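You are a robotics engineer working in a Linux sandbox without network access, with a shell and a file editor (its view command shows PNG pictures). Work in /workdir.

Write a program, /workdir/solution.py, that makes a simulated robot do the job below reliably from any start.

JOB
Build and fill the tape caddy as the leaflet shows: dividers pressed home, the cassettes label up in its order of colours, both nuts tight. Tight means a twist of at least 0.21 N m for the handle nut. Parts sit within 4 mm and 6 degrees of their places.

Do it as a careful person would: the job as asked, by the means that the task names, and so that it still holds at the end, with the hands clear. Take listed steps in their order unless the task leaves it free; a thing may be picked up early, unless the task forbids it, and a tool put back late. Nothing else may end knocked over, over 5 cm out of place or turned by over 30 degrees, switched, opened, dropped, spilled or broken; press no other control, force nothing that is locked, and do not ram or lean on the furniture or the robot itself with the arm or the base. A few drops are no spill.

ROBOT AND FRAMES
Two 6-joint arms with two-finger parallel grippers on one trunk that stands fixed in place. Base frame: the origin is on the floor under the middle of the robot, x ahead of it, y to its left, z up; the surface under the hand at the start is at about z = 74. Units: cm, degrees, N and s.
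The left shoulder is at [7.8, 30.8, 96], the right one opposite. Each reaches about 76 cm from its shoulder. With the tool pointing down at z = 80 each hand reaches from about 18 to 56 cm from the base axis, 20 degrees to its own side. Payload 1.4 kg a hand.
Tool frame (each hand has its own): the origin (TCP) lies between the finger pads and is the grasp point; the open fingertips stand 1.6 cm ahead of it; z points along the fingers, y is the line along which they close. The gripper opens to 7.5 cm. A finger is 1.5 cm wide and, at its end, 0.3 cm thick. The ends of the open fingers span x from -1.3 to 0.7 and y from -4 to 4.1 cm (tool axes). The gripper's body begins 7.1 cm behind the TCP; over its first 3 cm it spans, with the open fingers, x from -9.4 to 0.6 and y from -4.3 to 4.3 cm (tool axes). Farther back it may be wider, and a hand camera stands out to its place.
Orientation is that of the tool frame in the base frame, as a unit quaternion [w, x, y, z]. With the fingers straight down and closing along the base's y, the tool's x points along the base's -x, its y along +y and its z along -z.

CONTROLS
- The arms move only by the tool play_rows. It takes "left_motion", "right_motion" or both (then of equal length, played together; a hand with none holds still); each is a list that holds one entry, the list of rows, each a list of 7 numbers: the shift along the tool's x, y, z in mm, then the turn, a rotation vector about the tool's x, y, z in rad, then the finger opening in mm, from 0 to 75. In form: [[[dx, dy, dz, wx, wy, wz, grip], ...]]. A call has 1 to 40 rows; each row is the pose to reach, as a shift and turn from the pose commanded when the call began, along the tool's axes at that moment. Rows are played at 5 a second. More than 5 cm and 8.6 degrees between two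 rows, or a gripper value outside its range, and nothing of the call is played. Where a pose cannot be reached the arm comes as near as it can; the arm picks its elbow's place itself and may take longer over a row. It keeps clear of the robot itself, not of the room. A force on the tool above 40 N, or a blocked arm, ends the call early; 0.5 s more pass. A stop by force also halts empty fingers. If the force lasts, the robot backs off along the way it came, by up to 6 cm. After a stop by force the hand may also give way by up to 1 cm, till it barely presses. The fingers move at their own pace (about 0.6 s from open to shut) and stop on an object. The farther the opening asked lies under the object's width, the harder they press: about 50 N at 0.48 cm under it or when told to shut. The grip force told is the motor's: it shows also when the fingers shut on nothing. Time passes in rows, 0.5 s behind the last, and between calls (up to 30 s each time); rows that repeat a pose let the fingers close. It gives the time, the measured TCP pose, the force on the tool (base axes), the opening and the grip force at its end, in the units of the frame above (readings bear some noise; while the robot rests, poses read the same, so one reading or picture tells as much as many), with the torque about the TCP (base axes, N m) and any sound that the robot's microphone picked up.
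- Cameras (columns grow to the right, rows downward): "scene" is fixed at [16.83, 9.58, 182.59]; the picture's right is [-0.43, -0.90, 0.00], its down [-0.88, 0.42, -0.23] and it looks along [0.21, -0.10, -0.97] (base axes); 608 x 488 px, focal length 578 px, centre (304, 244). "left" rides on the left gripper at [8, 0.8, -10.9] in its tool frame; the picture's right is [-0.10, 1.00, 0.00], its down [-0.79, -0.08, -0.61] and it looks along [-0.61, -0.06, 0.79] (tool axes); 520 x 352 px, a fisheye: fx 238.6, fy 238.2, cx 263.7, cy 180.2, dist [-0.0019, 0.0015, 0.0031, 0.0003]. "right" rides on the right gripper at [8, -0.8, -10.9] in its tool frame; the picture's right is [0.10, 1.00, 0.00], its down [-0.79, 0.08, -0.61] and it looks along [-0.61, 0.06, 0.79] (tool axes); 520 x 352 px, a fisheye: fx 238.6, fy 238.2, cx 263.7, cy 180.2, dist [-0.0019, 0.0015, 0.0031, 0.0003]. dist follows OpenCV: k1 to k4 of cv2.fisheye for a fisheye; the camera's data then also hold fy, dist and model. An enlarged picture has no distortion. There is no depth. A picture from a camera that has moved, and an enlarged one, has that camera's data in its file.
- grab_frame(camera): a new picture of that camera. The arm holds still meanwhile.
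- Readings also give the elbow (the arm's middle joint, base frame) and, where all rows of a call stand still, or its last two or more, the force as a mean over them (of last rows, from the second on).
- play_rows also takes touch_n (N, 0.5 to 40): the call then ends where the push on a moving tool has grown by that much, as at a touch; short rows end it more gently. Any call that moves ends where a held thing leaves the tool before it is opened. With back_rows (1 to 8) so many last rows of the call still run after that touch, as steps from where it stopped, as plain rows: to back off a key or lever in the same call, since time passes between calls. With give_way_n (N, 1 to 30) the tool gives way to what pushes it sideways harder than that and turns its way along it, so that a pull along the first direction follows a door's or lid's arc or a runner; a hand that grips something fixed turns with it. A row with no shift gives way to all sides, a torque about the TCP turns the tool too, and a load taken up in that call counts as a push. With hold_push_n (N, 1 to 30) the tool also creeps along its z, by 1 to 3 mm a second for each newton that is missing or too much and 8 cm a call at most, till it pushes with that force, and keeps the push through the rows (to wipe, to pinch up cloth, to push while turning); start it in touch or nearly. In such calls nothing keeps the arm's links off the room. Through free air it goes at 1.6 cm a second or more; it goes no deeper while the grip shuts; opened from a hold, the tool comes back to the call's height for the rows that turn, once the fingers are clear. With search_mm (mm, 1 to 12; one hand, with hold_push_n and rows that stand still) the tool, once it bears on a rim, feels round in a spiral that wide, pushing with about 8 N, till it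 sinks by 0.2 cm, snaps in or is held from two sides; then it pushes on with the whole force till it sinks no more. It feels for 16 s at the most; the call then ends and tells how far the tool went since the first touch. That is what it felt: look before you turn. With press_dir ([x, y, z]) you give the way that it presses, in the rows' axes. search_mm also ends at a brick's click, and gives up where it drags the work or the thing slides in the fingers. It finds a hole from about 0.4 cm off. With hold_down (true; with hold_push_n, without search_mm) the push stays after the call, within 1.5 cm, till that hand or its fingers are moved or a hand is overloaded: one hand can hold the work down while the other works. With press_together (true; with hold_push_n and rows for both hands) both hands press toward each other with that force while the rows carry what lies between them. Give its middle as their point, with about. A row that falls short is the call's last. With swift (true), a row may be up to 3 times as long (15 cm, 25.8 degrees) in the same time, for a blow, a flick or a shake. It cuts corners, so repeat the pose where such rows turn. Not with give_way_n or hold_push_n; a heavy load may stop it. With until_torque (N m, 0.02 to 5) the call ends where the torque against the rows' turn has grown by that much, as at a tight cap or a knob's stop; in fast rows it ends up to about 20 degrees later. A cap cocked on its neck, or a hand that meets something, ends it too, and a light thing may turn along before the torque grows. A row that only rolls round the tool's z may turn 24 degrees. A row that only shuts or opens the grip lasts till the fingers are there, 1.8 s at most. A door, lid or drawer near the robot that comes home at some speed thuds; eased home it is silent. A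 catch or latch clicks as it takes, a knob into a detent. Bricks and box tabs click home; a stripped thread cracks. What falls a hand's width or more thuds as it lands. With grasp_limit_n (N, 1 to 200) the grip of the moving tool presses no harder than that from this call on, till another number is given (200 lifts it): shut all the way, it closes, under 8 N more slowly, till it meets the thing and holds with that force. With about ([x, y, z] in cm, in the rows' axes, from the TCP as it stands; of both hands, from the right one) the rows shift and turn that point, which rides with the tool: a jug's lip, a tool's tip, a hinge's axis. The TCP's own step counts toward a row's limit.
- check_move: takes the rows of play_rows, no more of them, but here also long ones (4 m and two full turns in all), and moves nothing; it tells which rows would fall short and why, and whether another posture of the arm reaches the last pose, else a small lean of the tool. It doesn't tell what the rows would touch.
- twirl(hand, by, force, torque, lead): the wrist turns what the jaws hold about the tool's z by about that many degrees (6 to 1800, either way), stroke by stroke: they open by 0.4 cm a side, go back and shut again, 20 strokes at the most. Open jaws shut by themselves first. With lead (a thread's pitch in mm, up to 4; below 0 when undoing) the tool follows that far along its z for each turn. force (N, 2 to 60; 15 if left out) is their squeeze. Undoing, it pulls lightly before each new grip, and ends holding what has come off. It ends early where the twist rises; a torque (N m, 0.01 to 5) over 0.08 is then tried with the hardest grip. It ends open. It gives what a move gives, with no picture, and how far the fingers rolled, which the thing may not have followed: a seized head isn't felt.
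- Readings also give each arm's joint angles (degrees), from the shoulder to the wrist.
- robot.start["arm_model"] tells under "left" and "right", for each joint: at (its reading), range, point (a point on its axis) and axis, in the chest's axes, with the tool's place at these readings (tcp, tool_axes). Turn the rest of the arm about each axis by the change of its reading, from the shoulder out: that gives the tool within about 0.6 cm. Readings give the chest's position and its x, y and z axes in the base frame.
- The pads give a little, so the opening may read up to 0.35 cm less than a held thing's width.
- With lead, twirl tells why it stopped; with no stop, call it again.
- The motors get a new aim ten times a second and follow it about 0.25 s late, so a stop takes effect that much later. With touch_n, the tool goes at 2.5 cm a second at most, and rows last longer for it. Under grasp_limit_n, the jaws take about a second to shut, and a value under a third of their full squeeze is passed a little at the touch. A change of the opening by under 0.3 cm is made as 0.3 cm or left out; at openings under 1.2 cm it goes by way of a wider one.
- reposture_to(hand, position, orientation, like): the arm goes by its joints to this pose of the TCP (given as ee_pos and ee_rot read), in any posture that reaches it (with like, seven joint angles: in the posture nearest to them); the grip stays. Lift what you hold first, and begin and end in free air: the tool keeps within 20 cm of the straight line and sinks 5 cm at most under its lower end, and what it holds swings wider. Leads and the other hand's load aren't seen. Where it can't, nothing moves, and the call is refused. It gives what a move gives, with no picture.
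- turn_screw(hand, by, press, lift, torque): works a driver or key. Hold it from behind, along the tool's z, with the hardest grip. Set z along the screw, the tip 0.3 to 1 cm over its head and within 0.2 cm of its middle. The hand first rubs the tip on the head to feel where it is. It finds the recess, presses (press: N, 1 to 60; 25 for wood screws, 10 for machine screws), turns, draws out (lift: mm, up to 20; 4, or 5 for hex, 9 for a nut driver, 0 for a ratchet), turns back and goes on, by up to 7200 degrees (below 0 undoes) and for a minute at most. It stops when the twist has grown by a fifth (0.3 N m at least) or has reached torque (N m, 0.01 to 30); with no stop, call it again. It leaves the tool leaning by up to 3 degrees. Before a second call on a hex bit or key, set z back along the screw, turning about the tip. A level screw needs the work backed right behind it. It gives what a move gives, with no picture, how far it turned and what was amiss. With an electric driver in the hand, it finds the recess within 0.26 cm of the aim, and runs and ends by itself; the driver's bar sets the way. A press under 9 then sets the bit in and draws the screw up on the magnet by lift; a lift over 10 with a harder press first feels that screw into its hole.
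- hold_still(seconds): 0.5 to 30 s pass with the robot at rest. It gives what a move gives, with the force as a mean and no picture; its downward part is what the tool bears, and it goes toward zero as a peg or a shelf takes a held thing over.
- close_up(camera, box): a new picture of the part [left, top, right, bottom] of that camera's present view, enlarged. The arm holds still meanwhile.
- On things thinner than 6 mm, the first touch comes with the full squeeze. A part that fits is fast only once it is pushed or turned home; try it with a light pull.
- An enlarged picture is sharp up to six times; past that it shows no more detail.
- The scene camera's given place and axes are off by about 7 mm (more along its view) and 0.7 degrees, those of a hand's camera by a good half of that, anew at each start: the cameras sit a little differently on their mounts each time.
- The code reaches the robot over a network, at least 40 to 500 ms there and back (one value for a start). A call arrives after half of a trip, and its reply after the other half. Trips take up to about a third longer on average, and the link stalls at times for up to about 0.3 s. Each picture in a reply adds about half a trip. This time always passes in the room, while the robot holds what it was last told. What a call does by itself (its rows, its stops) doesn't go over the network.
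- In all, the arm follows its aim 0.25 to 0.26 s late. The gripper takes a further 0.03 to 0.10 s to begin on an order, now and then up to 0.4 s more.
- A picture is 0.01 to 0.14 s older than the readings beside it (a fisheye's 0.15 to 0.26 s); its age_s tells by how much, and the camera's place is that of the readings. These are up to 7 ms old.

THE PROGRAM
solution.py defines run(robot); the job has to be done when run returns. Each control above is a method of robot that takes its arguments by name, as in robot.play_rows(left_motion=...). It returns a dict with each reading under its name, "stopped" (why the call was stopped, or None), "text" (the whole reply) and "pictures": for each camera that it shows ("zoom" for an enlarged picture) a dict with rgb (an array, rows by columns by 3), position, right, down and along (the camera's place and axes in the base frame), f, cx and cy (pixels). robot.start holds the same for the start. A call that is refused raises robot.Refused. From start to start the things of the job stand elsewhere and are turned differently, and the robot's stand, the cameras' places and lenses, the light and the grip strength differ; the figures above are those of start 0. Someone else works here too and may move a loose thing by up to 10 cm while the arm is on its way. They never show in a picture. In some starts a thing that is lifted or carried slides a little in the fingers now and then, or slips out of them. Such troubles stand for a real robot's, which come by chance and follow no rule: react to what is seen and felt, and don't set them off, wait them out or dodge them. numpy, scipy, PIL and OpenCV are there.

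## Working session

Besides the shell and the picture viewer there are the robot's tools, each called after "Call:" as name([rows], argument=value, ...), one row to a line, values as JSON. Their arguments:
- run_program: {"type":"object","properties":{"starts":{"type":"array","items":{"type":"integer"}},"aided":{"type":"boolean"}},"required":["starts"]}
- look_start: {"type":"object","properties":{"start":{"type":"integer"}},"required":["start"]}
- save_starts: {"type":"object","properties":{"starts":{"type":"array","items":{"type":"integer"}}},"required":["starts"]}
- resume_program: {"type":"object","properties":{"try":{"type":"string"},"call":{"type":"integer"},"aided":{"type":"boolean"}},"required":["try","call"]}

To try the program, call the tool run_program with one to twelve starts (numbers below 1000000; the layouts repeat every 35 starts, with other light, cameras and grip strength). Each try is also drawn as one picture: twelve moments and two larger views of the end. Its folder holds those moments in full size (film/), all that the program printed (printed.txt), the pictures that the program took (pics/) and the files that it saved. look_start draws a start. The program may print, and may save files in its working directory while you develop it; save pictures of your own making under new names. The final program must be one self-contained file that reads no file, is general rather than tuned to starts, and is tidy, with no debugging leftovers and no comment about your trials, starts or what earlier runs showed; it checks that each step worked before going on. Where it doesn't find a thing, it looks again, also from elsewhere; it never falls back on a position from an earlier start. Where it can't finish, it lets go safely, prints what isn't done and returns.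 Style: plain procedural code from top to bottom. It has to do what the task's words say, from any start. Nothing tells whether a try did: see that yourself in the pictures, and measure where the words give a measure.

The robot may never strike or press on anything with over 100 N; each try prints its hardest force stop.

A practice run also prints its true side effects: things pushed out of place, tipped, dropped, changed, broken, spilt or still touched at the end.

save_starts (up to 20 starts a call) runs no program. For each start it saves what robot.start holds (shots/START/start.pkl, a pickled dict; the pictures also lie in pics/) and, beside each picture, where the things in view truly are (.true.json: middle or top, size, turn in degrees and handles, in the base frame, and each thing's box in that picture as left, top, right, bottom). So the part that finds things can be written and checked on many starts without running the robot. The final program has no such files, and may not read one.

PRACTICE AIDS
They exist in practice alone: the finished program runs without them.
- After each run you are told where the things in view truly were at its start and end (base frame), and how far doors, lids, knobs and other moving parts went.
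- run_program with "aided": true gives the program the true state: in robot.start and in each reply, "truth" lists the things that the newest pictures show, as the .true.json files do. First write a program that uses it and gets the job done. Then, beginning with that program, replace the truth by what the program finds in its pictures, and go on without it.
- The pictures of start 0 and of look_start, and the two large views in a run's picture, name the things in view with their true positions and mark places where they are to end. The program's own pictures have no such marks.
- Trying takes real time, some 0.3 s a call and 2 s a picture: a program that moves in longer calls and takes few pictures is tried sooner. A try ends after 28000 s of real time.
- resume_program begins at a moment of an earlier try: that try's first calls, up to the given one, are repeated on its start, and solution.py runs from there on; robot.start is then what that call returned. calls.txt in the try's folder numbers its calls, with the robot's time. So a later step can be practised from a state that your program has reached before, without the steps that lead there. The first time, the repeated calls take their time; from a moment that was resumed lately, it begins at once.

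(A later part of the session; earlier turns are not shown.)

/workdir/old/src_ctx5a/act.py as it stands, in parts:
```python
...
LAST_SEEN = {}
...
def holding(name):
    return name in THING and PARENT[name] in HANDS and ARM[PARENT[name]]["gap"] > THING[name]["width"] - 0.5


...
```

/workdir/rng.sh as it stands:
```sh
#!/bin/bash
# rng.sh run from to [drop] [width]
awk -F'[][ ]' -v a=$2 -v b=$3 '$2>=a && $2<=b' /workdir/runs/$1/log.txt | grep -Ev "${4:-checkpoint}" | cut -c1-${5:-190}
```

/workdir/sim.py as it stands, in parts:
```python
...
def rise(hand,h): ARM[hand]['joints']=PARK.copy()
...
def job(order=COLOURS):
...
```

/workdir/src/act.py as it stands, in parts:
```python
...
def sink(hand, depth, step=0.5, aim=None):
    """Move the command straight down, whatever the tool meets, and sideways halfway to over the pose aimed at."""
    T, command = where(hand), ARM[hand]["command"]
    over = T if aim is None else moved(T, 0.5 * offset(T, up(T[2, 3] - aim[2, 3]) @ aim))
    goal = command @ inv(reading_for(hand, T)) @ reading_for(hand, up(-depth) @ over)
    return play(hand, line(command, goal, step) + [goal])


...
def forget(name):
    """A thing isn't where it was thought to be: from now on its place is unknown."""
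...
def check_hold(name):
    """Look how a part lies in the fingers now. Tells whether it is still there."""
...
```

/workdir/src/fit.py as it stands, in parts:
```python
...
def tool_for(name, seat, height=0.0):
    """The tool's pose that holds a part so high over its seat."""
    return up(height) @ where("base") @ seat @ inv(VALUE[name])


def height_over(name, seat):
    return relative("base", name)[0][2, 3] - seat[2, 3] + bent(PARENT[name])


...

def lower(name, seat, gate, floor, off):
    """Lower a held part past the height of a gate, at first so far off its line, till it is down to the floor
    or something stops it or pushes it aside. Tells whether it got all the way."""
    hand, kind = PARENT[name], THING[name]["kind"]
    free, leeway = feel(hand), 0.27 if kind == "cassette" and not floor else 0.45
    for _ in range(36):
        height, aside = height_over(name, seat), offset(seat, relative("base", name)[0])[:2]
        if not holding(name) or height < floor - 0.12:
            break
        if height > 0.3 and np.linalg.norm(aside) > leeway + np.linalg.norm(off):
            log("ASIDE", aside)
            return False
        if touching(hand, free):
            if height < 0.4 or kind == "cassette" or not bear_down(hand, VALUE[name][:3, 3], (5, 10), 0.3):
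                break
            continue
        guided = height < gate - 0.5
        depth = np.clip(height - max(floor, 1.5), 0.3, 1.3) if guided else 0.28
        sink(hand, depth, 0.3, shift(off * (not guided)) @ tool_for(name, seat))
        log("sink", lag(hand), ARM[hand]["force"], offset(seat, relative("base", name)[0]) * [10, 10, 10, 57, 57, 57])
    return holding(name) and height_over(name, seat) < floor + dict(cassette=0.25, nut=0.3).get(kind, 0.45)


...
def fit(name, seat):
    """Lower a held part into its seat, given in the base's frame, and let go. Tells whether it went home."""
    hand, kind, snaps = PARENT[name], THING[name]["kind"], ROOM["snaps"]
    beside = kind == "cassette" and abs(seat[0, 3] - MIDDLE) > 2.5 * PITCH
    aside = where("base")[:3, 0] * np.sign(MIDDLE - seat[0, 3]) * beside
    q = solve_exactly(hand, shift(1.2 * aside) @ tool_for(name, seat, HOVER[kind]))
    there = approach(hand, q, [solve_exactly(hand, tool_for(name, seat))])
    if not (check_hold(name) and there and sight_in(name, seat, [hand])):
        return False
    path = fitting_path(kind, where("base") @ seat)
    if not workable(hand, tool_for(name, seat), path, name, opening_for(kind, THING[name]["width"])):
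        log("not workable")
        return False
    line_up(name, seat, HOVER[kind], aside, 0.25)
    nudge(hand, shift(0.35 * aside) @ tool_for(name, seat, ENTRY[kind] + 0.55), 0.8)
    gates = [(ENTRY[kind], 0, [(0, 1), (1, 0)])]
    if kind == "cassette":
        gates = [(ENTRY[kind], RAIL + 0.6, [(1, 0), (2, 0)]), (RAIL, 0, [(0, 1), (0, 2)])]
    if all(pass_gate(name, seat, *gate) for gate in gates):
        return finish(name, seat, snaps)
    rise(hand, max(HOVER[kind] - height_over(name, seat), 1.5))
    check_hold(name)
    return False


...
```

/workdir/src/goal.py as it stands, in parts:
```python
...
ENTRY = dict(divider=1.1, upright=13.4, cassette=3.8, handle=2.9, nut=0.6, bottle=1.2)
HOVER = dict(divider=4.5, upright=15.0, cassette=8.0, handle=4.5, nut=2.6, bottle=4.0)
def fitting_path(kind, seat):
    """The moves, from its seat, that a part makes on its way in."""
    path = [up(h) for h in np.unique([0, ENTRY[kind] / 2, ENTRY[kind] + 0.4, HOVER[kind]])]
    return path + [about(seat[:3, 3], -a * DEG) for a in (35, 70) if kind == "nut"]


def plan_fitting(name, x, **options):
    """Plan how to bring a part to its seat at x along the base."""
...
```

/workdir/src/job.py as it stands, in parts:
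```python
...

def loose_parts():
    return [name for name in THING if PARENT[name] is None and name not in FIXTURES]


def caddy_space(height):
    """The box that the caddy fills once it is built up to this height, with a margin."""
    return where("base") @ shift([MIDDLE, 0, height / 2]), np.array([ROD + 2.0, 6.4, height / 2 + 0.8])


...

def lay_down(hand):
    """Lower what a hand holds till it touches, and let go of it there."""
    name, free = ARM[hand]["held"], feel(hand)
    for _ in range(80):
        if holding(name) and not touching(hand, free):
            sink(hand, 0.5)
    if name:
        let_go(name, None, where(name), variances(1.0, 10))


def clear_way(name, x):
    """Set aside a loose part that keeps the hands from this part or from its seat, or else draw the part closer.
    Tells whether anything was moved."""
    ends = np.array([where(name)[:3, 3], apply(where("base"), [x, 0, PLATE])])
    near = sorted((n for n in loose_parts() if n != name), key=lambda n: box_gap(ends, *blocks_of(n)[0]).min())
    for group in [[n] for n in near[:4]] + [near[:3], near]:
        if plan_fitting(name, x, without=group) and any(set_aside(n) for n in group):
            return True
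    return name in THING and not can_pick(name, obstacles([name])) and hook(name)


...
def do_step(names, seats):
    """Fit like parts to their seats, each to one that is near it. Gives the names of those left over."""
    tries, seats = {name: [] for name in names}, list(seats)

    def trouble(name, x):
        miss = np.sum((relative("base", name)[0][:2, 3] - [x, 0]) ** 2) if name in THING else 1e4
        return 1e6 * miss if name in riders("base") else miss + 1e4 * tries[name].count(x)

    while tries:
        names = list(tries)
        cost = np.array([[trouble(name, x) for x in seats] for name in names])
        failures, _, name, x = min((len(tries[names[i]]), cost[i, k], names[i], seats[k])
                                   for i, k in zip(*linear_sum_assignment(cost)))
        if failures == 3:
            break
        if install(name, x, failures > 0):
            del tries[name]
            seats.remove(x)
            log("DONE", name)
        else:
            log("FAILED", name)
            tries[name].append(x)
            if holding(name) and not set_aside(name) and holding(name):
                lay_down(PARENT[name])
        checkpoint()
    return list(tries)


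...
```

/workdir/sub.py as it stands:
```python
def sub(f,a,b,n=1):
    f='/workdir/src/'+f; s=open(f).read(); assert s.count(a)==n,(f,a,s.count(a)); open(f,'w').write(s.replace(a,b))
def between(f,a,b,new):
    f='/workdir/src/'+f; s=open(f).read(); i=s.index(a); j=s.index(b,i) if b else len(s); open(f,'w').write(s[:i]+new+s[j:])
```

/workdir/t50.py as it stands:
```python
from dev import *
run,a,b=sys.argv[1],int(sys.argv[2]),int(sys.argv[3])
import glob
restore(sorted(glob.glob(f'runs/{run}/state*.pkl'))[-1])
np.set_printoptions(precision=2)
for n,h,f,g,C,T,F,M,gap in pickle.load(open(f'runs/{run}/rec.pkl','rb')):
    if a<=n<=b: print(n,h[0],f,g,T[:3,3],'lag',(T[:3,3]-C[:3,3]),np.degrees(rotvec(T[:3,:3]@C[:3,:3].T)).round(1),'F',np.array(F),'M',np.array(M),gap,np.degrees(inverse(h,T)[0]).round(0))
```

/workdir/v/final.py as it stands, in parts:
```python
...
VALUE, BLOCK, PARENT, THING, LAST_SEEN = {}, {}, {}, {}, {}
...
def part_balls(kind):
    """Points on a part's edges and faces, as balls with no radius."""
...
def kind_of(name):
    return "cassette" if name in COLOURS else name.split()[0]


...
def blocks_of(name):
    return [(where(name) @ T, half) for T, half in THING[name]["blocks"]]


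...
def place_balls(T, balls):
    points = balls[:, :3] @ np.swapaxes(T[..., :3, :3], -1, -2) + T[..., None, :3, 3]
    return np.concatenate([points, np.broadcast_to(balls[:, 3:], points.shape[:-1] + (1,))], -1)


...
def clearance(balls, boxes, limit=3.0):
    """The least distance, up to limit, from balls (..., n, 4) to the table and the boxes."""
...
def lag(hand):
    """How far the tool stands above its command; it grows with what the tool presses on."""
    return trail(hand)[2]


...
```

```bash
cd /workdir && ./rng.sh 041_start115 878 925 "track" 170 | head -60; python t50.py 041_start115 884 915 | cut -c1-200; grep -n "HOVER\b.*=\|ENTRY\b.*=\|^ROD_TOP\|ROD_TOP.*=\|^SEAT\b\|RAIL.*=" src/*.py | head
```

```text
[879 1274s 121] sighted left doubt 0.026 [-0.17  0.24 13.76  0.68  0.73  0.56]
[883 1279s 121] settled 4 0.0471 [ 0.8  0.6 -0.8]
[884 1280s 121] sink -0.29 [0.2 2.9 1.1] [  0.5   -0.14 135.01  -0.05  -0.23  -0.27]
[885 1281s 121] sink -0.0803 [-0.3  1.7  2.5] [ -1.19  -0.92 134.44  -0.39  -0.02  -0.65]
[886 1282s 121] sink 0.12 [-2.7  0.   4.2] [ -1.08  -0.78 133.73  -0.67   0.2   -0.35]
[887 1284s 121] push 5 0.189 [-4.3 -3.   6.4] None
[888 1287s 121] push 10 3.63 [ 0.8  0.8 -0.2] None
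[892 1292s 121] ASIDE [-0.    0.72]
[892 1292s 121] BLOCKED upright 2 9.99
[896 1295s 122] SHIFTED base
[898 1298s 122] SETBACK fit
[899 1298s 134] RELOCATE base scene [0.46 0.46 0.46 0.46 0.45 0.45 0.45 0.45 0.45 0.45 0.45 0.45]
[901 1316s 147] RELOCATE base scene [0.45 0.44 0.44 0.43 0.43 0.43 0.43 0.43 0.42 0.42 0.42 0.42]
[904 1341s 158] RELOCATE base left [0.18 0.15 0.15 0.15 0.15 0.15 0.14 0.14 0.14 0.14 0.14 0.13]
[907 1362s 170] RELOCATE base left [0.23 0.19 0.18 0.14 0.14 0.14 0.13 0.13 0.13 0.13 0.13 0.13]
[908 1380s 170] CRASH Traceback (most recent call last):
[908 1380s 170] checkpoint crash
884 r sink lower [48.75 17.98 96.1 ] lag [-0.11 -0.   -0.3 ] [-0.4  0.6  0.4] F [0.2 2.9 1.1] M [-0.04  0.1   0.  ] 1.94 [ 57.  52.  54.  17. 128.  18.]
885 r sink lower [48.85 17.86 96.03] lag [-0.01 -0.1  -0.09] [-0.4  0.2 -0.1] F [-0.3  1.7  2.5] M [-0.08  0.15  0.  ] 1.94 [ 57.  52.  54.  17. 129.  18.]
886 r sink lower [48.83 17.86 95.95] lag [ 0.01 -0.14  0.11] [-0.5 -0.3 -0.1] F [-2.7  0.   4.2] M [-0.09  0.2   0.02] 1.94 [ 57.  52.  55.  16. 129.  17.]
887 r push bear_down [48.75 17.9  95.66] lag [0.76 0.78 2.17] [ 3.5 -3.4 -0.9] F [-4.3 -3.   6.4] M [ 0.01 -0.02  0.01] 1.94 [ 57.  52.  55.  16. 129.  17.]
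888 r push bear_down [47.99 17.73 92.73] lag [0.95 1.49 1.6 ] [ 5.6 -2.6 -0.1] F [ 0.8  0.8 -0.2] M [ 0.25 -0.29  0.03] 1.94 [ 56.  53.  56.  18. 126.  18.]
889 r relax bear_down [48.08 17.84 92.82] lag [0.09 0.11 0.08] [ 0.2  0.  -0.1] F [-1.9 -2.4 -3.3] M [ 0.12 -0.37  0.01] 1.94 [ 56.  54.  55.  19. 126.  19.]
890 r relax bear_down [48.09 17.88 92.81] lag [ 0.01  0.04 -0.02] [-0.1 -0.  -0.1] F [-2.4 -2.8 -1.6] M [ 0.11 -0.27  0.01] 1.94 [ 56.  54.  54.  19. 126.  19.]
891 r relax bear_down [48.13 17.82 92.79] lag [ 0.04 -0.06 -0.03] [-0.1 -0.  -0.2] F [-2.4 -3.7 -0.9] M [ 0.06 -0.22 -0.01] 1.94 [ 56.  54.  54.  19. 126.  19.]
892 r relax bear_down [48.14 17.78 92.8 ] lag [ 0.01 -0.04  0.  ] [ 0.  -0.1 -0. ] F [-1.7  1.2  2.2] M [ 0.01 -0.1   0.01] 1.94 [ 56.  54.  55.  19. 126.  19.]
893 r sink pass_gate [47.29 17.3  94.86] lag [-0.87 -0.51 -2.09] [-1.2  3.9  0.3] F [-0.5 -2.  -7.9] M [ 0.35  0.08 -0.06] 1.94 [ 56.  54.  46.  31. 124.  21.]
897 r rise fit [46.34 17.03 96.23] lag [-1.  -0.3 -1.8] [-0.7  3.9  0.1] F [ 2.5  2.8 -5.4] M [ 0.3  0.1 -0.1] 1.94 [ 56.  57.  36.  43. 122.  23.]
900 l go <genexpr> [29.8  46.46 96.2 ] lag [ 0.12 -0.07  0.11] [-0.4 -0.2  0. ] F [-1.16 -0.92 -0.63] M [-0.02 -0.02 -0.01] 7.48 [-35.  12.  95.  71.  90.   0.]
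902 r go park [ 21.61 -40.92  99.5 ] lag [ 0.21 -0.13  0.01] [-0.4 -0.2 -0.2] F [ 0.3 -1.8 -0.2] M [0. 0. 0.] 1.94 [-35. -16. 114.  74.  90.   0.]
903 l go reach [49.08  9.48 97.89] lag [0.02 0.11 0.16] [ 0.5 -0.3 -0.2] F [-2.9  0.6 -0.6] M [ 0.01 -0.02 -0.01] 7.48 [16. 32. 69. 56. 73. 44.]
905 l go park [21.52 40.78 99.54] lag [ 0.13 -0.02  0.05] [-0.1 -0.2  0. ] F [1.5 0.2 0.9] M [-0.05 -0.01  0.01] 7.48 [-35. -16. 114.  74.  90.   0.]
906 l go reach [50.73 10.41 97.12] lag [-0.19 -0.19  0.01] [-0.1  0.   0.1] F [ 0.   0.8 -0.8] M [-0.06  0.01  0.04] 7.48 [ 31.  30.  72.  56.  95. -79.]
908 l go park [21.39 40.97 99.47] lag [-0.    0.17 -0.02] [ 0.4  0.1 -0.3] F [ 0.   1.1 -0.4] M [ 0.02 -0.03  0.02] 7.48 [-35. -16. 114.  74.  90.  -0.]
src/act.py:189:    rise(hand, HOVER[kind] + 0.5 if kind == "cassette" or over_base(where(name)) else 3.5)
src/devtruth.py:13:    z=dict(divider=PLATE+1.9,upright=PLATE+5.25,cassette=PLATE+3.45,handle=PLATE+11.3,nut=ROD_TOP+0.55,bottle=0.8+3.7)[kind]
src/fit.py:88:    caught = [(RAIL / 2, 0.083), (RAIL / 2, -0.083)] if kind_of(name) == "cassette" else [(1.1, 0)]
src/goal.py:7:SEAT = dict(divider=PLATE + 1.9, upright=PLATE + 5.25, cassette=PLATE + 3.45, handle=PLATE + 11.3,
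src/goal.py:8:            nut=ROD_TOP + 0.17, bottle=4.42)
src/goal.py:9:ENTRY = dict(divider=1.1, upright=13.4, cassette=3.8, handle=2.9, nut=0.6, bottle=1.2)
src/goal.py:10:HOVER = dict(divider=4.5, upright=15.0, cassette=8.0, handle=4.5, nut=2.6, bottle=4.0)
src/parts.py:5:PLATE, RAIL, MIDDLE, PITCH, ROD, ROD_TOP, DOWEL, RECESS = 2.0, 0.9, -2.4, 3.35, 12.025, 15.4, 1.9, 13.7
src/parts.py:19:    shape += [cone([x, 0, PLATE], 0.38, ROD_TOP - PLATE - 0.1, "steel", edges="sides") for x in RODS]
src/parts.py:20:    shape += [cone([x, 0, ROD_TOP - 0.1], (0.38, 0.3), 0.1, "steel", edges="top") for x in RODS]
```

```bash
cd /workdir && grep -H "BLOCKED \(upright\|handle\)" runs/0[34]*/log.txt | cut -c1-150; grep -h "push 5\|push 10" runs/04*/log.txt runs/039*/log.txt | grep -v "push 10 .*snap" | wc -l; cat src/goal.py; sed -n 1,215p src/plan.py
```

```text
runs/031_start54/log.txt:[531 788s 58] BLOCKED upright 2 13.5
runs/035_start35/log.txt:[664 1113s 72] BLOCKED upright 1 0.452
runs/035_start53/log.txt:[596 904s 72] BLOCKED upright 1 13.4
runs/035_start53/log.txt:[612 920s 73] BLOCKED upright 1 13.4
runs/035_start53/log.txt:[716 1064s 79] BLOCKED upright 2 13.4
runs/036_start44/log.txt:[626 863s 71] BLOCKED upright 1 13.2
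runs/036_start51/log.txt:[644 911s 67] BLOCKED upright 1 13.3
runs/039_start78/log.txt:[561 788s 51] BLOCKED upright 1 13.4
runs/040_start81/log.txt:[1332 1655s 102] BLOCKED upright 2 13.3
runs/041_start115/log.txt:[892 1292s 121] BLOCKED upright 2 9.99
runs/041_start116/log.txt:[1223 1643s 123] BLOCKED handle 2.96
219


# ---------------------------------------------------------------- where the parts belong

SEATS_AT = dict(divider=[MIDDLE + PITCH * (k - 2.5) for k in range(6)], upright=RODS, handle=[MIDDLE], nut=RODS,
                cassette=[MIDDLE + PITCH * (k - 3) for k in range(7)], bottle=[RECESS])
SEAT = dict(divider=PLATE + 1.9, upright=PLATE + 5.25, cassette=PLATE + 3.45, handle=PLATE + 11.3,
            nut=ROD_TOP + 0.17, bottle=4.42)
ENTRY = dict(divider=1.1, upright=13.4, cassette=3.8, handle=2.9, nut=0.6, bottle=1.2)
HOVER = dict(divider=4.5, upright=15.0, cassette=8.0, handle=4.5, nut=2.6, bottle=4.0)


def fitting_path(kind, seat):
    """The moves, from its seat, that a part makes on its way in."""
    path = [up(h) for h in np.unique([0, ENTRY[kind] / 2, ENTRY[kind] + 0.4, HOVER[kind]])]
    return path + [about(seat[:3, 3], -a * DEG) for a in (35, 70) if kind == "nut"]


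def plan_fitting(name, x, **options):
    """Plan how to bring a part to its seat at x along the base."""
    kind = THING[name]["kind"]
    seat = where("base") @ shift([x, 0, SEAT[kind]])
    goals = [seat @ spin(a * DEG) for a in range(0, 360, 15 if kind in ROUND else 180)]
    goals += [T @ FLIP for T in goals if kind == "handle"]

    def liking(T, G):
        """Hold a part by its thin sides, and one that must be pressed home where the push goes through it."""
        across = np.abs(G[:, 1 if kind == "handle" else 0, 1]) < 0.9
        return 2.0 * across * (kind not in ROUND) + 1.5 * (1 + (T @ G)[:, 2, 2]) * (1 if kind == "divider" else 0.3)

    return plan_transfer(name, goals, fitting_path(kind, seat), liking, **options)


# ---------------------------------------------------------------- choosing grasps and regrasps

PAD = np.array([(x, 0, z, 0) for z in np.arange(1.45, -1.6, -0.3)
                for x in np.arange(0.45, -0.7 - 0.85 * (1.6 - z), -0.3)])
PICK_PATH = [shift(h * UP) for h in (0, 1.5, 3.5)]


@lru_cache(None)
def grasps(kind):
    """Tool poses in a part's frame, with the width to grip and a cost for each."""
    half, found, angles = np.array(SIZE[kind]) / 2, [], np.arange(72) * 5 * DEG
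    palm = np.array([(x, 0, -5.6, 0) for x in range(-9, 2)])
    for i in ([1] if kind in ROUND else np.flatnonzero(half < 3.5)):
        plane = [(i + 1) % 3, (i + 2) % 3]
        face = dict(nut=np.array([0.5, 0.7]), bottle=np.array([1.5, 0.7])).get(kind, half[plane])
        spots = [np.linspace(-1, 1, min(2 * int(h / 1.6) + 3, 9)) * (h - min(0.9, 0.5 * h)) for h in face]
        spots = dict(nut=[(0, 0.15, 0.3, 0.5, -0.15, -0.3, -0.45, -0.62), (-0.4, -0.2, 0, 0.2, 0.4)],
                     bottle=[(-0.8, 0, 0.7), (0,)]).get(kind, spots)
        for sign in ((1,) if kind in ROUND else (1, -1)):
            R = np.zeros((72, 3, 3))
            R[:, i, 1], R[:, plane, 2] = sign, np.column_stack([np.cos(angles), np.sin(angles)])
            R[:, :, 0] = np.cross(R[:, :, 1], R[:, :, 2])
            for centre in np.stack(np.meshgrid(*spots), -1).reshape(-1, 2) @ np.eye(3)[plane]:
                T = pose(R, centre - R[:, :, 2])
                pads = place_balls(T, PAD)[..., :3]
                inside = (np.abs(pads[..., plane]) < face).all(-1)
                area = 0.09 * inside.sum(1)
                middle = (pads * inside[..., None]).sum(1) / np.maximum(inside.sum(1), 1)[:, None]
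                cost = 0.35 / np.maximum(area, 0.3) + 0.03 * np.linalg.norm(middle, axis=1) + 0.25 * (area > 5)
                cost += 0.6 * (half[i] > 3.2) + (1.5 * np.abs(middle[:, 0]) if kind in ROUND else 0)
                ok = (area > 0.55) & (box_gap(place_balls(T, palm)[..., :3], np.eye(4), half).min(1) > 0.3)
                if kind == "nut":
                    ok, T = ok & (centre[2] * R[:, 2, 2] <= 0), up(0.25) @ T
                found += [(g, 2 * half[i], c) for g, c in zip(T[ok], cost[ok])]
    return tuple(np.array(v) for v in zip(*found))


def opening_for(kind, width):
    return np.minimum(width + (0.9 if kind == "cassette" else 1.4), 7.5)


@lru_cache(None)
def rests(kind):
    """The ways a part may be put down on the table: its pose, a cost for how easily it tips or rolls, and the grasps
    that keep the fingers level and the gripper off the table."""
    half, G, found = np.array(SIZE[kind]) / 2, grasps(kind)[0], []
    turns = [(0, 0, 0), (0, 90, 0), (0, -90, 0), (180, 0, 0), (90, 0, 0), (-90, 0, 0)]
    for R in [rot(np.radians(turn)) for turn in turns[:dict(bottle=3, nut=4).get(kind, 6)]]:
        extent = np.abs(R) @ half
        T = pose(R, UP * (TABLE + extent[2]))
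        ok = (np.abs((T @ G)[:, 2, 1]) < 0.1) & ((T @ G)[:, 2, 2] < 0.1)
        ok[ok] = clearance(place_balls(T @ G[ok], hand_balls("left", 3.0)), []) > 0.17
        if extent[2] / extent[:2].min() < 6.5:
            found.append((T, 0.04 * extent[2] / extent[:2].min() + 0.4 * (kind in ROUND and abs(R[2, 2]) < 0.5), ok))
    return found


def reach_cost(hand, T, path):
    """A cost for tool poses from the room in the arm's joints along a path; infinite where there is none."""
    room = np.min([solve(hand, step @ T)[1] for step in path], 0)
    cost = 0.5 * np.clip(1 - room / 16, 0, 1) ** 2 + 0.15 * (1 + T[..., 2, 2]) + 0.6 * (room < 4)
    return np.where(room > 1.5, cost, np.inf)


def crowd_cost(hand, T, opening, path, boxes):
    """A cost for tool poses from how near the gripper and the arm come to other things along a path."""
    gap = np.full(len(T), 1.5)
    for step in path:
        for width in np.unique(opening):
            some = np.flatnonzero((opening == width) & (gap > 0.17))
            there = step @ T[some]
            balls = [place_balls(there, hand_balls(hand, width)), arm_balls(hand, solve(hand, there)[0])[..., :5, :]]
            gap[some] = np.minimum(gap[some], clearance(np.concatenate(balls, -2), boxes, 1.5))
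    return np.where(gap > 0.17, 0.25 * (1 - gap / 1.5) + 0.06 / np.maximum(gap, 0.1), np.inf)


def can_pick(name, boxes):
    """Whether either hand could pick a part up from between these boxes."""
    kind = THING[name]["kind"]
    G, width, _ = grasps(kind)
    for turn in range(0, 360, 15 if kind in ROUND else 360):
        T = where(name) @ spin(turn * DEG) @ G
        for hand in HANDS:
            some = (np.abs(T[:, 2, 1]) < 0.5) & (T[:, 2, 2] < 0.25) & (reach_cost(hand, T, PICK_PATH[::2]) < 0.7)
            if np.any(crowd_cost(hand, T[some], opening_for(kind, width[some]), PICK_PATH, boxes) < 0.45):
                return True
    return False


def free_spots(kind, boxes, count):
    """Places on the table, spread out, with the most room round them."""
    x, y = np.meshgrid(np.arange(24, 62, 1.5), np.arange(-48, 48, 1.5))
    P = np.column_stack([x.ravel(), y.ravel(), np.full(x.size, TABLE + 0.5)])
    room = np.min([box_gap(P, T, half) for T, half in boxes], 0)
    near, far = np.sort([np.hypot(*(P - ARM[hand]["foot"])[:, :2].T) for hand in HANDS], 0)
    need = min(max(SIZE[kind][:2]) / 2, 5)
    score = np.minimum(room, 11) - 0.4 * np.maximum(near - 42, 0) - 0.04 * np.maximum(far - 48, 0)
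    score[(room < need + 1.5) | (table_margin(P) < need + 2)] = -np.inf
    spots = []
    for k in range(count):
        best = np.argmax(score - 0.5 * np.maximum(far - 48, 0) * (k % 3 == 1))
        if np.isfinite(score[best]):
            spots.append(P[best] * [1, 1, 0])
            score -= 6 * np.exp(-np.sum((P - P[best]) ** 2, 1) / 7.0 ** 2)
            score[best] = -np.inf
    return spots


def table_poses(kind, boxes, count):
    """Poses in which a part could be put down: (pose, cost, usable grasps, number of the place)."""
    found = []
    for spot in free_spots(kind, boxes, count):
        near = [(T, half) for T, half in boxes if box_gap(spot + TABLE * UP, T, half) < max(SIZE[kind]) + 2]
        for rest, toll, usable in rests(kind):
            T = shift(spot) @ spin(np.arange(0, 360, 20) * DEG) @ rest
            P = place_balls(T, part_balls(kind))[..., :3]
            room = np.min([table_margin(P).min(1)] + [box_gap(P, *block).min(1) for block in near], 0)
            found += [(t, toll, usable, len(found) + k * (kind not in ROUND or abs(rest[2, 2]) < 0.5))
                      for k, t in enumerate(T[room > 1.3])]
    return found


def plan_transfer(name, goals, path, liking=None, without=(), spots=9, whim=0.0):
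    """The cheapest chain of picks and puts that brings a part to one of the goal poses, where the hand follows
    the path. Gives a list of steps (hand, pose picked at, grasp, width, pose put at)."""
    kind, holder = THING[name]["kind"], PARENT[name]
    boxes, (G, width, own) = obstacles([name, *without]), grasps(kind)
    own = own + whim * RANDOM.random(len(own))
    starts = [where(name) @ spin(a * DEG) for a in range(0, 360, 15 if kind in ROUND else 360)]
    if holder in HANDS:
        G, width, own = np.r_[G, [inv(VALUE[name])]], np.r_[width, THING[name]["width"]], np.r_[own, 0]
        starts = starts[:1]
    places, n = starts + list(goals), len(G)
    ends, group = len(places), [0] * len(starts) + [1] * len(goals)

    def costs(T, some, steps):
        return np.concatenate([reach_cost(hand, T @ G[some], steps) + own[some] + 0.5 for hand in HANDS], -1)

    def check(k, columns, row):
        """Add to a place's costs what its surroundings ask."""
        for h, hand in enumerate(HANDS):
            some = np.flatnonzero((columns // n == h) & np.isfinite(row))
            g, at_goal = columns[some] % n, group[k] == 1
            row[some] += crowd_cost(hand, places[k] @ G[g], opening_for(kind, width[g]),
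                                    path if at_goal else PICK_PATH, boxes)
            row[some] += liking(places[k], G[g]) if liking and at_goal else 0

    def cheapest(M):
        at, stages, best = np.where(np.equal(group, 0), 0.0, np.inf), [], (np.inf, [])
        for _ in range(4):
            picked = (at[:, None] + M).min(0)
            placed = (picked + M).min(1)
            stages.append((at, picked, placed))
            k = np.argmin(np.where(np.equal(group, 1), placed, np.inf))
            if group[k] == 1 and placed[k] < best[0]:
                best = (placed[k], [])
                for step in range(len(stages) - 1, -1, -1):
                    g = np.argmin(stages[step][1] + M[k])
                    source = np.argmin(stages[step][0] + M[:, g])
                    best[1].insert(0, (source, g, k))
                    k = np.argmin(np.where(np.equal(group, group[source]), stages[step - 1][2], np.inf))
            at = np.full(max(group) + 1, np.inf)
            np.minimum.at(at, group, placed)
            at[:2] = np.inf
            at = at[group]
            if at.min() + 1.4 > best[0]:
                break
        return best

    columns, M = np.arange(2 * n), np.full((ends, 2 * n), np.inf, np.float32)
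    for k, T in enumerate(places):
        some = np.flatnonzero((np.abs((T @ G)[:, 2, 1]) < 0.5) & ((T @ G)[:, 2, 2] < 0.25))
        if k == 0 and holder in HANDS:
            M[0, HANDS.index(holder) * n + n - 1] = 0
            continue
        if group[k] and not spots:
            some = some[np.isfinite(M[:len(starts)].min(0).reshape(2, n).min(0)[some])]
        M[k, np.r_[some, some + n]] = costs(T, some, path if group[k] else PICK_PATH[::2])
        check(k, columns, M[k])
    total, chain = cheapest(M)
    first, last = M[:len(starts)].min(0), M[len(starts):].min(0)
    if total > 3.4 and spots and np.isfinite(first.min() + last.min()):
        staged, rng = table_poses(kind, boxes, spots), np.random.default_rng(0)
        usable = {id(u): np.r_[u, True][:n] for _, _, u, _ in staged}
        wanted = np.zeros(n, bool)
        for u in usable.values():
            for cost in (*first.reshape(2, n), *last.reshape(2, n), own):
                order = np.argsort(np.where(u, cost + 0.4 * rng.random(n), np.inf))[:22]
                wanted[order[np.isfinite(cost[order])]] = True
        some = np.flatnonzero(wanted | (first.reshape(2, n).min(0) == 0))
        columns = np.r_[some, some + n]
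        M = np.vstack([M[:, columns], np.full((len(staged), len(columns)), np.inf, np.float32)])
        places, group = places + [p[0] for p in staged], group + [2 + p[3] for p in staged]
        for key, u in usable.items():
            rows, inner = np.flatnonzero([id(p[2]) == key for p in staged]), np.flatnonzero(u[some])
            T = np.array(places)[ends + rows, None]
            cost = costs(T, some[inner], PICK_PATH[::2]) + staged[rows[0]][1] + 0.15
            cost[np.tile((np.abs((T @ G[some[inner]])[..., 2, 1]) > 0.35), 2)] = np.inf
            M[np.ix_(ends + rows, np.r_[inner, inner + len(some)])] = cost
        checked = set(range(ends))
        while True:
            total, chain = cheapest(M)
            doubtful = {k for step in chain for k in step[::2]} - checked
            if not doubtful:
                break
            for k in doubtful:
                check(k, columns, M[k])
            checked |= doubtful
            if len(checked) > ends + 250:
                M[[k not in checked for k in range(len(M))]] = np.inf
    log("COST", total)
    return [(HANDS[columns[g] // n], places[a], G[columns[g] % n], width[columns[g] % n], places[b])
            for a, g, b in chain]
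```

```bash
cd /workdir && cat > /tmp/e.py <<'EOF'
from sub import *
sub('fit.py','''def lower(name, seat, gate, floor, off):''','''def threaded(name, seat):
    """Whether a held part is on a rod, where it jams as soon as it leans."""
    kind = kind_of(name)
    return kind in ("upright", "handle") and holding(name) and height_over(name, seat) < ENTRY[kind] - 1


def unthread(name, seat):
    """Draw a part back up its rod in short steps, easing off where it jams. If it stays on, leave it there."""
    hand = PARENT[name]
    for _ in range(24):
        if threaded(name, seat):
            sink(hand, -0.9 if lag(hand) > -0.9 else 1.0, 0.3, tool_for(name, seat))
    if threaded(name, seat):
        lay_down(hand)


def lower(name, seat, gate, floor, off):''')
sub('fit.py','''np.linalg.norm(aside) > leeway + np.linalg.norm(off):''','''np.linalg.norm(aside) > leeway + np.linalg.norm(off) + 0.6 * threaded(name, seat):''')
sub('fit.py','''VALUE[name][:3, 3], (5, 10), 0.3):''','''VALUE[name][:3, 3], (5, 7.5, 10), 0.3):''')
sub('fit.py','''            return True
        if not holding(name) or height_over(name, seat) > gate + 1.3:''','''            return True
        unthread(name, seat)
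        if not holding(name) or height_over(name, seat) > gate + 1.3:''')
sub('fit.py','''    rise(hand, max(HOVER[kind] - height_over(name, seat), 1.5))
    check_hold(name)
    return False''','''    if PARENT[name] == hand:
        rise(hand, max(HOVER[kind] - height_over(name, seat), 1.5))
        check_hold(name)
    return False''')
s=open('src/job.py').read()
a=s.index('def lay_down'); b=s.index('def clear_way')
fn=s[a:b]; open('src/job.py','w').write(s[:a]+s[b:])
open('src/act.py','a').write('\n\n'+fn.rstrip()+'\n')
s=open('src/job.py').read()
a=s.index('def loose_parts'); b=s.index('def caddy_space')
fn=s[a:b]; open('src/job.py','w').write(s[:a]+s[b:])
sub('goal.py','def fitting_path',fn+'def fitting_path')
sub('goal.py','''def plan_fitting(name, x, **options):
    """Plan how to bring a part to its seat at x along the base."""''','''def plan_fitting(name, x, without=(), whim=0.0):
    """Plan how to bring a part to its seat at x along the base. There is no plan while a loose part lies there."""''')
sub('goal.py','''    goals = [seat @ spin''','''    in_way = [block for n in loose_parts() if n not in (name, *without) for block in blocks_of(n)]
    if clearance(place_balls(np.array(fitting_path(kind, seat)) @ seat, part_balls(kind)), in_way).min() < -0.1:
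        return []
    goals = [seat @ spin''')
sub('goal.py','liking, **options)','liking, without, whim=whim)')
sub('job.py','''                lay_down(PARENT[name])
''','''                lay_down(PARENT[name])
            elif name in LAST_SEEN and name in loose_parts():
                forget(name)  # After a fall it may lie otherwise than it seemed to.
''')
sub('job.py','if failures == 3:','if failures == 4:')
EOF
PYTHONPATH=. python /tmp/e.py && grep -n "def part_balls" -A16 src/*.py | head -30; grep -n "plan_fitting" src/*.py sim.py | grep -v exp
```

```text
src/parts.py:68:def part_balls(kind):
src/parts.py-69-    """Points on a part's edges and faces, as balls with no radius."""
src/parts.py-70-    half = np.array(SIZE[kind]) / 2
src/parts.py-71-    grid = np.stack(np.meshgrid(*[np.linspace(-h, h, int(h / 0.55) + 2) for h in half]), -1).reshape(-1, 3)
src/parts.py-72-    grid = grid[np.sum(np.isclose(np.abs(grid), half), 1) >= 2]
src/parts.py-73-    if kind in ("nut", "bottle"):
src/parts.py-74-        grid[:, :2] = unit(grid[:, :2]) * half[0]
src/parts.py-75-    return np.column_stack([grid, np.zeros(len(grid))])
src/parts.py-76-
src/parts.py-77-
src/parts.py-78-def kind_of(name):
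src/parts.py-79-    return "cassette" if name in COLOURS else name.split()[0]
src/parts.py-80-
src/parts.py-81-
src/parts.py-82-def add_thing(name, T, cov, parent=None):
src/parts.py-83-    THING[name] = dict(kind=kind_of(name), shape=part_shape(kind_of(name), name), blocks=part_blocks(kind_of(name)))
src/parts.py-84-    set_block(name, T, cov, parent)
src/goal.py:23:def plan_fitting(name, x, without=(), whim=0.0):
src/job.py:53:        if plan_fitting(name, x, without=group) and any(set_aside(n) for n in group):
src/job.py:108:            steps = plan_fitting(name, x, whim=0.25 * setbacks)
```

```bash
cd /workdir && cat src/look.py
```

```text
# ---------------------------------------------------------------- looking

def log(*words):
    pass


def keep(*words):
    pass


def dump(*words):
    pass


def checkpoint(*words):
    pass


def adopt(pic, camera):
    """Tie a new picture to the filter; a hand camera's place tells that arm's joint readings."""
    if camera in HANDS:
        note_joints(camera, inverse(camera, camera_pose(pic) @ inv(ARM[camera]["mount"]))[0])
    return dict(pic, camera=camera)


def surroundings(pic, without=()):
    """All known solids near a picture's field of view, in the camera's frame."""
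    view = inv(where(pic["camera"] + " camera"))
    pic["up"] = view[:3, 2]
    solids = [pair for hand in HANDS for pair in arm_solids(hand, hand != pic["camera"])]
    for name, thing in THING.items():
        if name not in without:
            solids += spread_out(thing["shape"], where(name))
    h, w = pic["rgb"].shape[:2]
    corners = rays(pic, np.array([[0, 0], [w, 0], [0, h], [w, h]], float))
    axis = unit(corners.mean(0))
    opening = np.arccos((corners @ axis).min())
    near = []
    for T, s in solids:
        T = view @ T
        dist = np.linalg.norm(T[:3, 3])
        if dist < s["reach"] or np.arccos(T[:3, 3] @ axis / dist) < opening + np.arcsin(s["reach"] / dist) + 0.1:
            near.append((T, s))
    return near


def picture_noise(name, T):
    """What one picture cannot tell about a thing's pose: mostly its distance, and more so for a small thing."""
    size = 2 * THING[name]["shape"][0]["reach"]
    sight = inv(T)[:3, 3]
    cov = variances(0.008, 0.03 + 1.2 / size)
    cov[:3, :3] += np.outer(sight, sight) * (0.015 / size) ** 2
    return cov


def riders(name):
    return [n for n in THING if PARENT[n] == name]


def fit_thing(pic, name, extra=None):
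    """Match a thing in a picture near where the filter expects it, without yet believing the result.
    With extra uncertainty, what rides on the thing is matched along with it."""
    T0, H, cov = relative(pic["camera"] + " camera", name)
    cov, family = cov + picture_noise(name, T0), [] if extra is None else riders(name)
    before, others = cov if extra is None else cov + extra, surroundings(pic, [name] + family)
    shape = THING[name]["shape"] + [dict(s, T=T) for n in family for T, s in spread_out(THING[n]["shape"], VALUE[n])]
    T, after, share, count = match(pic, T0, before, lambda T, step: edge_samples(pic, T, shape, others, step))
    change = offset(T0, T)
    return dict(H=H, before=before, after=after, change=change, share=share, count=count, extra=extra,
                surprise=change @ np.linalg.solve(cov, change))


def believe(fit):
    update_filter(fit["H"], fit["before"], fit["change"], fit["after"])


def corners_of(name):
    thing = THING[name]
    signs = np.array(np.meshgrid([-1, 1], [-1, 1], [-1, 1])).reshape(3, -1).T
    return apply(where(name), np.vstack([apply(T, signs * half) for T, half in thing["blocks"]]))


def snapshot(camera, points=None, border=8):
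    """A new picture: the camera's whole view, or an enlarged one of the part that holds the points."""
    robot = LINK["robot"]
    if points is not None:
        lens = ARM[camera]["lens"] if camera in HANDS else ROOM["lens"]
        h, w = lens["rgb"].shape[:2]
        P = apply(inv(where(camera + " camera")), points)
        uv = project(lens, P[P[:, 2] > 1])
        if len(uv):
            low, high = np.clip(uv.min(0) - border, 0, [w, h]), np.clip(uv.max(0) + border, 0, [w, h])
            middle, half = (low + high) / 2, np.maximum((high - low) / 2, w / 13)
            frame_box = np.clip(np.r_[middle - half, middle + half], 0, [w, h, w, h]).astype(int)
            if (high - low).min() > 4 and half.max() < (150 if camera in HANDS else 280):
                return adopt(robot.close_up(camera=camera, box=frame_box.tolist())["pictures"]["zoom"], camera)
    return adopt(robot.grab_frame(camera=camera)["pictures"][camera], camera)


FINGER_OUTER = [(0.6, y, z) for y, z in ((4.18, 0.6), (4.29, 0), (4.43, -0.8),
                                         (4.69, -1.6), (5.11, -2.6), (5.94, -4.6))]
FINGER_INNER = [(x, 3.75, z) for x, z in ((-4.33, -3.8), (-3.72, -3), (-3.07, -2), (-2.44, -1), (-1.85, 0))]
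FINGER_TIP = [(0.6, 3.86, 1.54), (0.6, 3.88, 1.54)]


def calibrate_mount(hand, pics):
    """Find where the camera sits from the open fingers' outline in the mean of several pictures."""
    pic = {key: pics[0][key] for key in ("f", "fy", "cx", "cy", "dist")}
    pic["rgb"] = np.mean([p["rgb"] for p in pics], 0)
    X, tangent, edge = [], [], []
    for s in (-1, 1):
        for chain in (FINGER_OUTER, FINGER_INNER, FINGER_TIP):
            for a, b in zip(np.array(chain) * [1, s, 1], np.array(chain[1:]) * [1, s, 1]):
                X += [a + (b - a) * k for k in (0.17, 0.5, 0.83)]
                tangent += [s * unit(b - a)] * 3
                edge += [len(edge)] * 3

    def sample(T, _):
        P = apply(T, X)
        along = unit(project(pic, apply(T, np.array(X) + 0.01 * np.array(tangent))) - project(pic, P))
        return dict(X=np.array(X), across=along[:, ::-1] * [1, -1], change=np.full((len(X), 3), 3 ** -0.5),
                    known=np.ones(len(X), bool), edge=np.array(edge), dist=np.linalg.norm(P, axis=1))

    T0, H, cov = relative(hand + " camera", hand)
    cov = cov + variances(0.04, 0.6)
    T, after, share, _ = match(pic, T0, cov, sample)
    log("mount", hand, share, T[:3, 3], T0[:3, 3])
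    if share > 0.6:
        update_filter(H, cov, offset(T0, T), after)
    return share > 0.6


def share_seen(hand, C, points, hidden=()):
    """The share of the points that the hand's camera would see from the pose C."""
    mount, held = VALUE[hand + " camera"], ARM[hand]["held"]
    own = spread_out(hand_shape(round(ARM[hand]["grip"] / 10 if held is None else ARM[hand]["gap"], 1)), inv(mount))
    own += spread_out(THING[held]["shape"][:1], inv(mount) @ VALUE[held]) if held else []
    solids = arm_solids(other(hand)) + [pair for name, thing in THING.items() if name not in (*hidden, held)
                                        for pair in spread_out(thing["shape"][:1], where(name))]
    P = apply(inv(C), points)
    seen = in_view(ARM[hand]["lens"], project(ARM[hand]["lens"], P), 12) & (cast(0 * UP, unit(P), own)[1] < 0)
    return np.mean(seen & (cast(C[:3, 3], unit(points - C[:3, 3]), solids)[0] > np.linalg.norm(P, axis=1) - 0.4))


def find_view(hand, points, distances, liking=None, hidden=(), slopes=(28, 85)):
    """A posture from which the hand's camera sees the points well, or None. liking(sight) adds a cost."""
    rng, n = RANDOM, 5000
    target = (points.min(0) + points.max(0)) / 2
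    az, slope = rng.uniform(0, 2 * np.pi, n), rng.uniform(*slopes, n) * DEG
    sight = -np.column_stack([np.cos(slope) * np.cos(az), np.cos(slope) * np.sin(az), np.sin(slope)])
    right = unit(np.cross(sight, rng.standard_normal((n, 3))))
    aim = Rotation.from_rotvec(np.column_stack([rng.uniform(-24, -8, n), rng.uniform(-10, 10, n), np.zeros(n)]) * DEG)
    C = pose(np.stack([right, np.cross(sight, right), sight], -1) @ aim.as_matrix(),
             target - sight * rng.uniform(*distances, (n, 1)))
    q, room = solve(hand, C @ inv(VALUE[hand + " camera"]))
    cost = travel(ARM[hand]["joints"], q) / 60 + (liking(sight) if liking else 0) + 0.1 * np.maximum(12 - room, 0)
    order = np.flatnonzero(room > 4)
    order = order[np.argsort(cost[order])][:400]
    order = order[posture_gap(hand, q[order], obstacles()) > 2.5] if len(order) else order
    best = (np.inf, None)
    for k in order[:50]:
        if cost[k] > best[0]:
            break
        seen = share_seen(hand, C[k], points, hidden)
        if cost[k] + 6 * (1 - seen) < best[0] and seen > 0.3:
            best = (cost[k] + 6 * (1 - seen), q[k])
    return best[1]


def take_view(hand, points, distances, **options):
    """Bring a hand's camera to where it sees the points; the other arm makes way if need be. Tells whether it did."""
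    for retry in (False, True):
        if not retry or park(other(hand)):
            q = find_view(hand, points, distances, **options)
            if q is not None and reach(hand, q):
                return True
    return False


# Where on an end face its mark lies, and two places beside the mark.
MARKED = dict(divider=(DOWEL, 1.0, 2.55), upright=(DOWEL, 1.0, 2.55), cassette=(2.7, 3.9, 4.7))


def read_ends(pic, name):
    """Find which face of a divider or an upright has the dowel holes, and make that its bottom, or which face of
    a cassette has the label, and make that its top. A clearer view overrules an earlier one."""
    kind = THING[name]["kind"]
    if kind not in MARKED or PARENT[name] == "base":
        return
    T, solids, labelled = relative(pic["camera"] + " camera", name)[0], surroundings(pic, [name]), kind == "cassette"
    for side in (-1, 1):
        P = apply(T, [[(dx, s * y + dy, side * SIZE[kind][2] / 2) for dx in (-0.1, 0, 0.1) for dy in (-0.1, 0, 0.1)]
                      for y in MARKED[kind] for s in (-1, 1)])
        dist, uv = np.linalg.norm(P, axis=-1), project(pic, P)
        facing = -side * unit(P[0, 4]) @ T[:3, 2]
        seen = in_view(pic, uv[:, 4], 4) & (cast(0 * UP, unit(P[:, 4]), solids)[0] > dist[:, 4] - 0.3)
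        if facing < 0.5 or facing * pic["f"] / dist.mean() < 10:
            continue
        rgb = pick_pixels(smooth(pic, 0.8), uv).mean(1)
        light = 1 / (rgb.min(1) + 10) if labelled else rgb.sum(1)
        ratios = [2 * light[k] / (light[k + 2] + light[k + 4]) for k in (0, 1) if seen[k::2].all()]
        marked = bool(ratios) and max(ratios) < 0.75
        plain = bool(ratios) and min(ratios) > 0.92
        if plain and labelled:
            plain = likeness(pick_pixels(tones(pic), uv[seen]), name).mean() > 0.3
        clarity = facing * len(ratios) * (1.5 if marked else plain)
        log("holes", name, side, facing, np.array(ratios), marked, plain, THING[name].get("oriented"))
        if clarity > THING[name].get("oriented", 0.7):
            if marked == ((side > 0) != labelled):
                log("FLIP", name)
                turn_block(name, FLIP)
            THING[name]["oriented"] = min(clarity, 1.4)
            return


def read_nut(pic, name):
    """Turn a nut's pose over if the picture shows its collar on the other side."""
    plain = fit_thing(pic, name)
    if PARENT[name] != "base" and plain["share"] < 0.75 and plain["count"] > 35:
        shares = []
        for _ in range(2):
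            shares.append(fit_thing(pic, name, slack(name, 0.4, 4))["share"])
            turn_block(name, FLIP)
        log("nut sides", name, np.array(shares))
        if shares[1] > max(shares[0] + 0.15, 0.65):
            log("FLIP", name)
            turn_block(name, FLIP)


def slack(name, cm, degrees):
    """The covariance, in its own axes, with which a thing may have slid in the fingers or on the table."""
    if PARENT[name] not in HANDS:
        return level_cov(where(name), cm, degrees)
    A = adjoint(inv(VALUE[name]))
    return A @ variances([cm, 0.02 * cm, cm], [0.1 * degrees, degrees, 0.1 * degrees]) @ A.T


def vanished(pic, name):
    """Whether the bare table shows where a thing should be."""
    P = apply(relative(pic["camera"] + " camera", name)[0], skin(THING[name]["kind"])[0])
    P = P + 0.25 * (P.mean(0) - P)
    uv, depth = project(pic, P), cast(0 * UP, unit(P), surroundings(pic, [name]))[0]
    seen = (P[:, 2] > 2) & in_view(pic, uv, 4) & (depth > np.linalg.norm(P, axis=1))
    return seen.mean() > 0.4 and np.mean(likeness(pick_pixels(tones(pic), uv[seen]), "table") > 0.5) > 0.4


def leap(A, B):
    """How far apart two poses of a held part lie, whichever way up; from 1 on it is more than a slight slide."""
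    return min(np.abs(offset(T, B) / np.repeat([0.7, 0.08], 3)).max() for T in (A, A @ FLIP))


def credible(pic, name, fit):
    """Whether a match from a wider search is to be believed. That a held part has left both its last pose and the
    one in which it was gripped takes a clear view from a hand."""
    fair, clear = fit["share"] > 0.6 and fit["count"] > 15, (fit["share"] - 0.76) * fit["count"] > 6.5
    if PARENT[name] not in HANDS:
        return fair
    slight = any(leap(T, moved(VALUE[name], fit["change"])) < 1 for T in (VALUE[name], THING[name]["gripped"]))
    return pic["camera"] in HANDS and (clear or fair and slight)


def track(pic, name):
    """Update a thing from a picture, searching wider if it isn't quite where it was expected.
    Gives True if it was found, False if it is not there and None if the picture can't tell."""
    fit = near = fit_thing(pic, name)
    good = 0.68 if name in FIXTURES else 0.78
    if fit["count"] < 12:
        return False if vanished(pic, name) else None
    for cm, degrees in ((0.4, 4), (1.3, 12)):
        strained = fit["surprise"] > 30 and fit["extra"] is None
        if (fit["share"] < good or strained) and PARENT[name] != "base":
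            wider = fit_thing(pic, name, slack(name, cm, degrees))
            gain = (wider["share"] - 0.3) * wider["count"] - (fit["share"] - 0.3) * fit["count"]
            if credible(pic, name, wider) and gain > (-1 if strained else 5 + 0.1 * fit["count"]):
                fit = wider
    log("track", pic["camera"], name, "share", fit["share"], fit["count"], "surprise", fit["surprise"],
        fit["change"] * [1, 1, 1, 57, 57, 57], "" if fit["extra"] is None else "WIDE")
    jumped = fit["extra"] is not None and fit["surprise"] > 150
    plain = fit["count"] > 27 and (pic["camera"] in HANDS or THING[name].get("in sight"))
    if name in FIXTURES and (jumped or plain and fit["share"] < 0.55):
        return False
    if fit["share"] < 0.5:
        return False if plain and fit["share"] < 0.4 or vanished(pic, name) else None
    if pic["camera"] == "scene":
        THING[name]["in sight"] = True
    if name in FIXTURES and fit["surprise"] < 20 and near["surprise"] < 30 and near["share"] > 0.5:
        fit = near
    if fit["extra"] is not None:
        loosen(name, fit["extra"])
    believe(fit)
    return True


def look(camera, names, points=None, border=10, neighbours=False, ends=False):
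    """Take a picture of the things and update them, and if asked all others in it. Gives track's verdicts."""
    pic = snapshot(camera, np.vstack([corners_of(name) for name in names]) if points is None else points, border)
    dump(pic, names)
    for name in names:
        if ends and THING[name]["kind"] == "nut":
            read_nut(pic, name)
    verdicts = {name: track(pic, name) for name in names}
    view = inv(where(camera + " camera"))
    for name in [n for n in THING if neighbours and n not in names and n != "leaflet"]:
        P = apply(view, where(name)[:3, 3])
        if P[2] > 3 and np.linalg.norm(P) < 42 and in_view(pic, project(pic, P), 5):
            verdicts[name] = track(pic, name)
    for name in verdicts:
        if ends and verdicts[name]:
            read_ends(pic, name)
    keep(pic, list(verdicts))
    return verdicts
```

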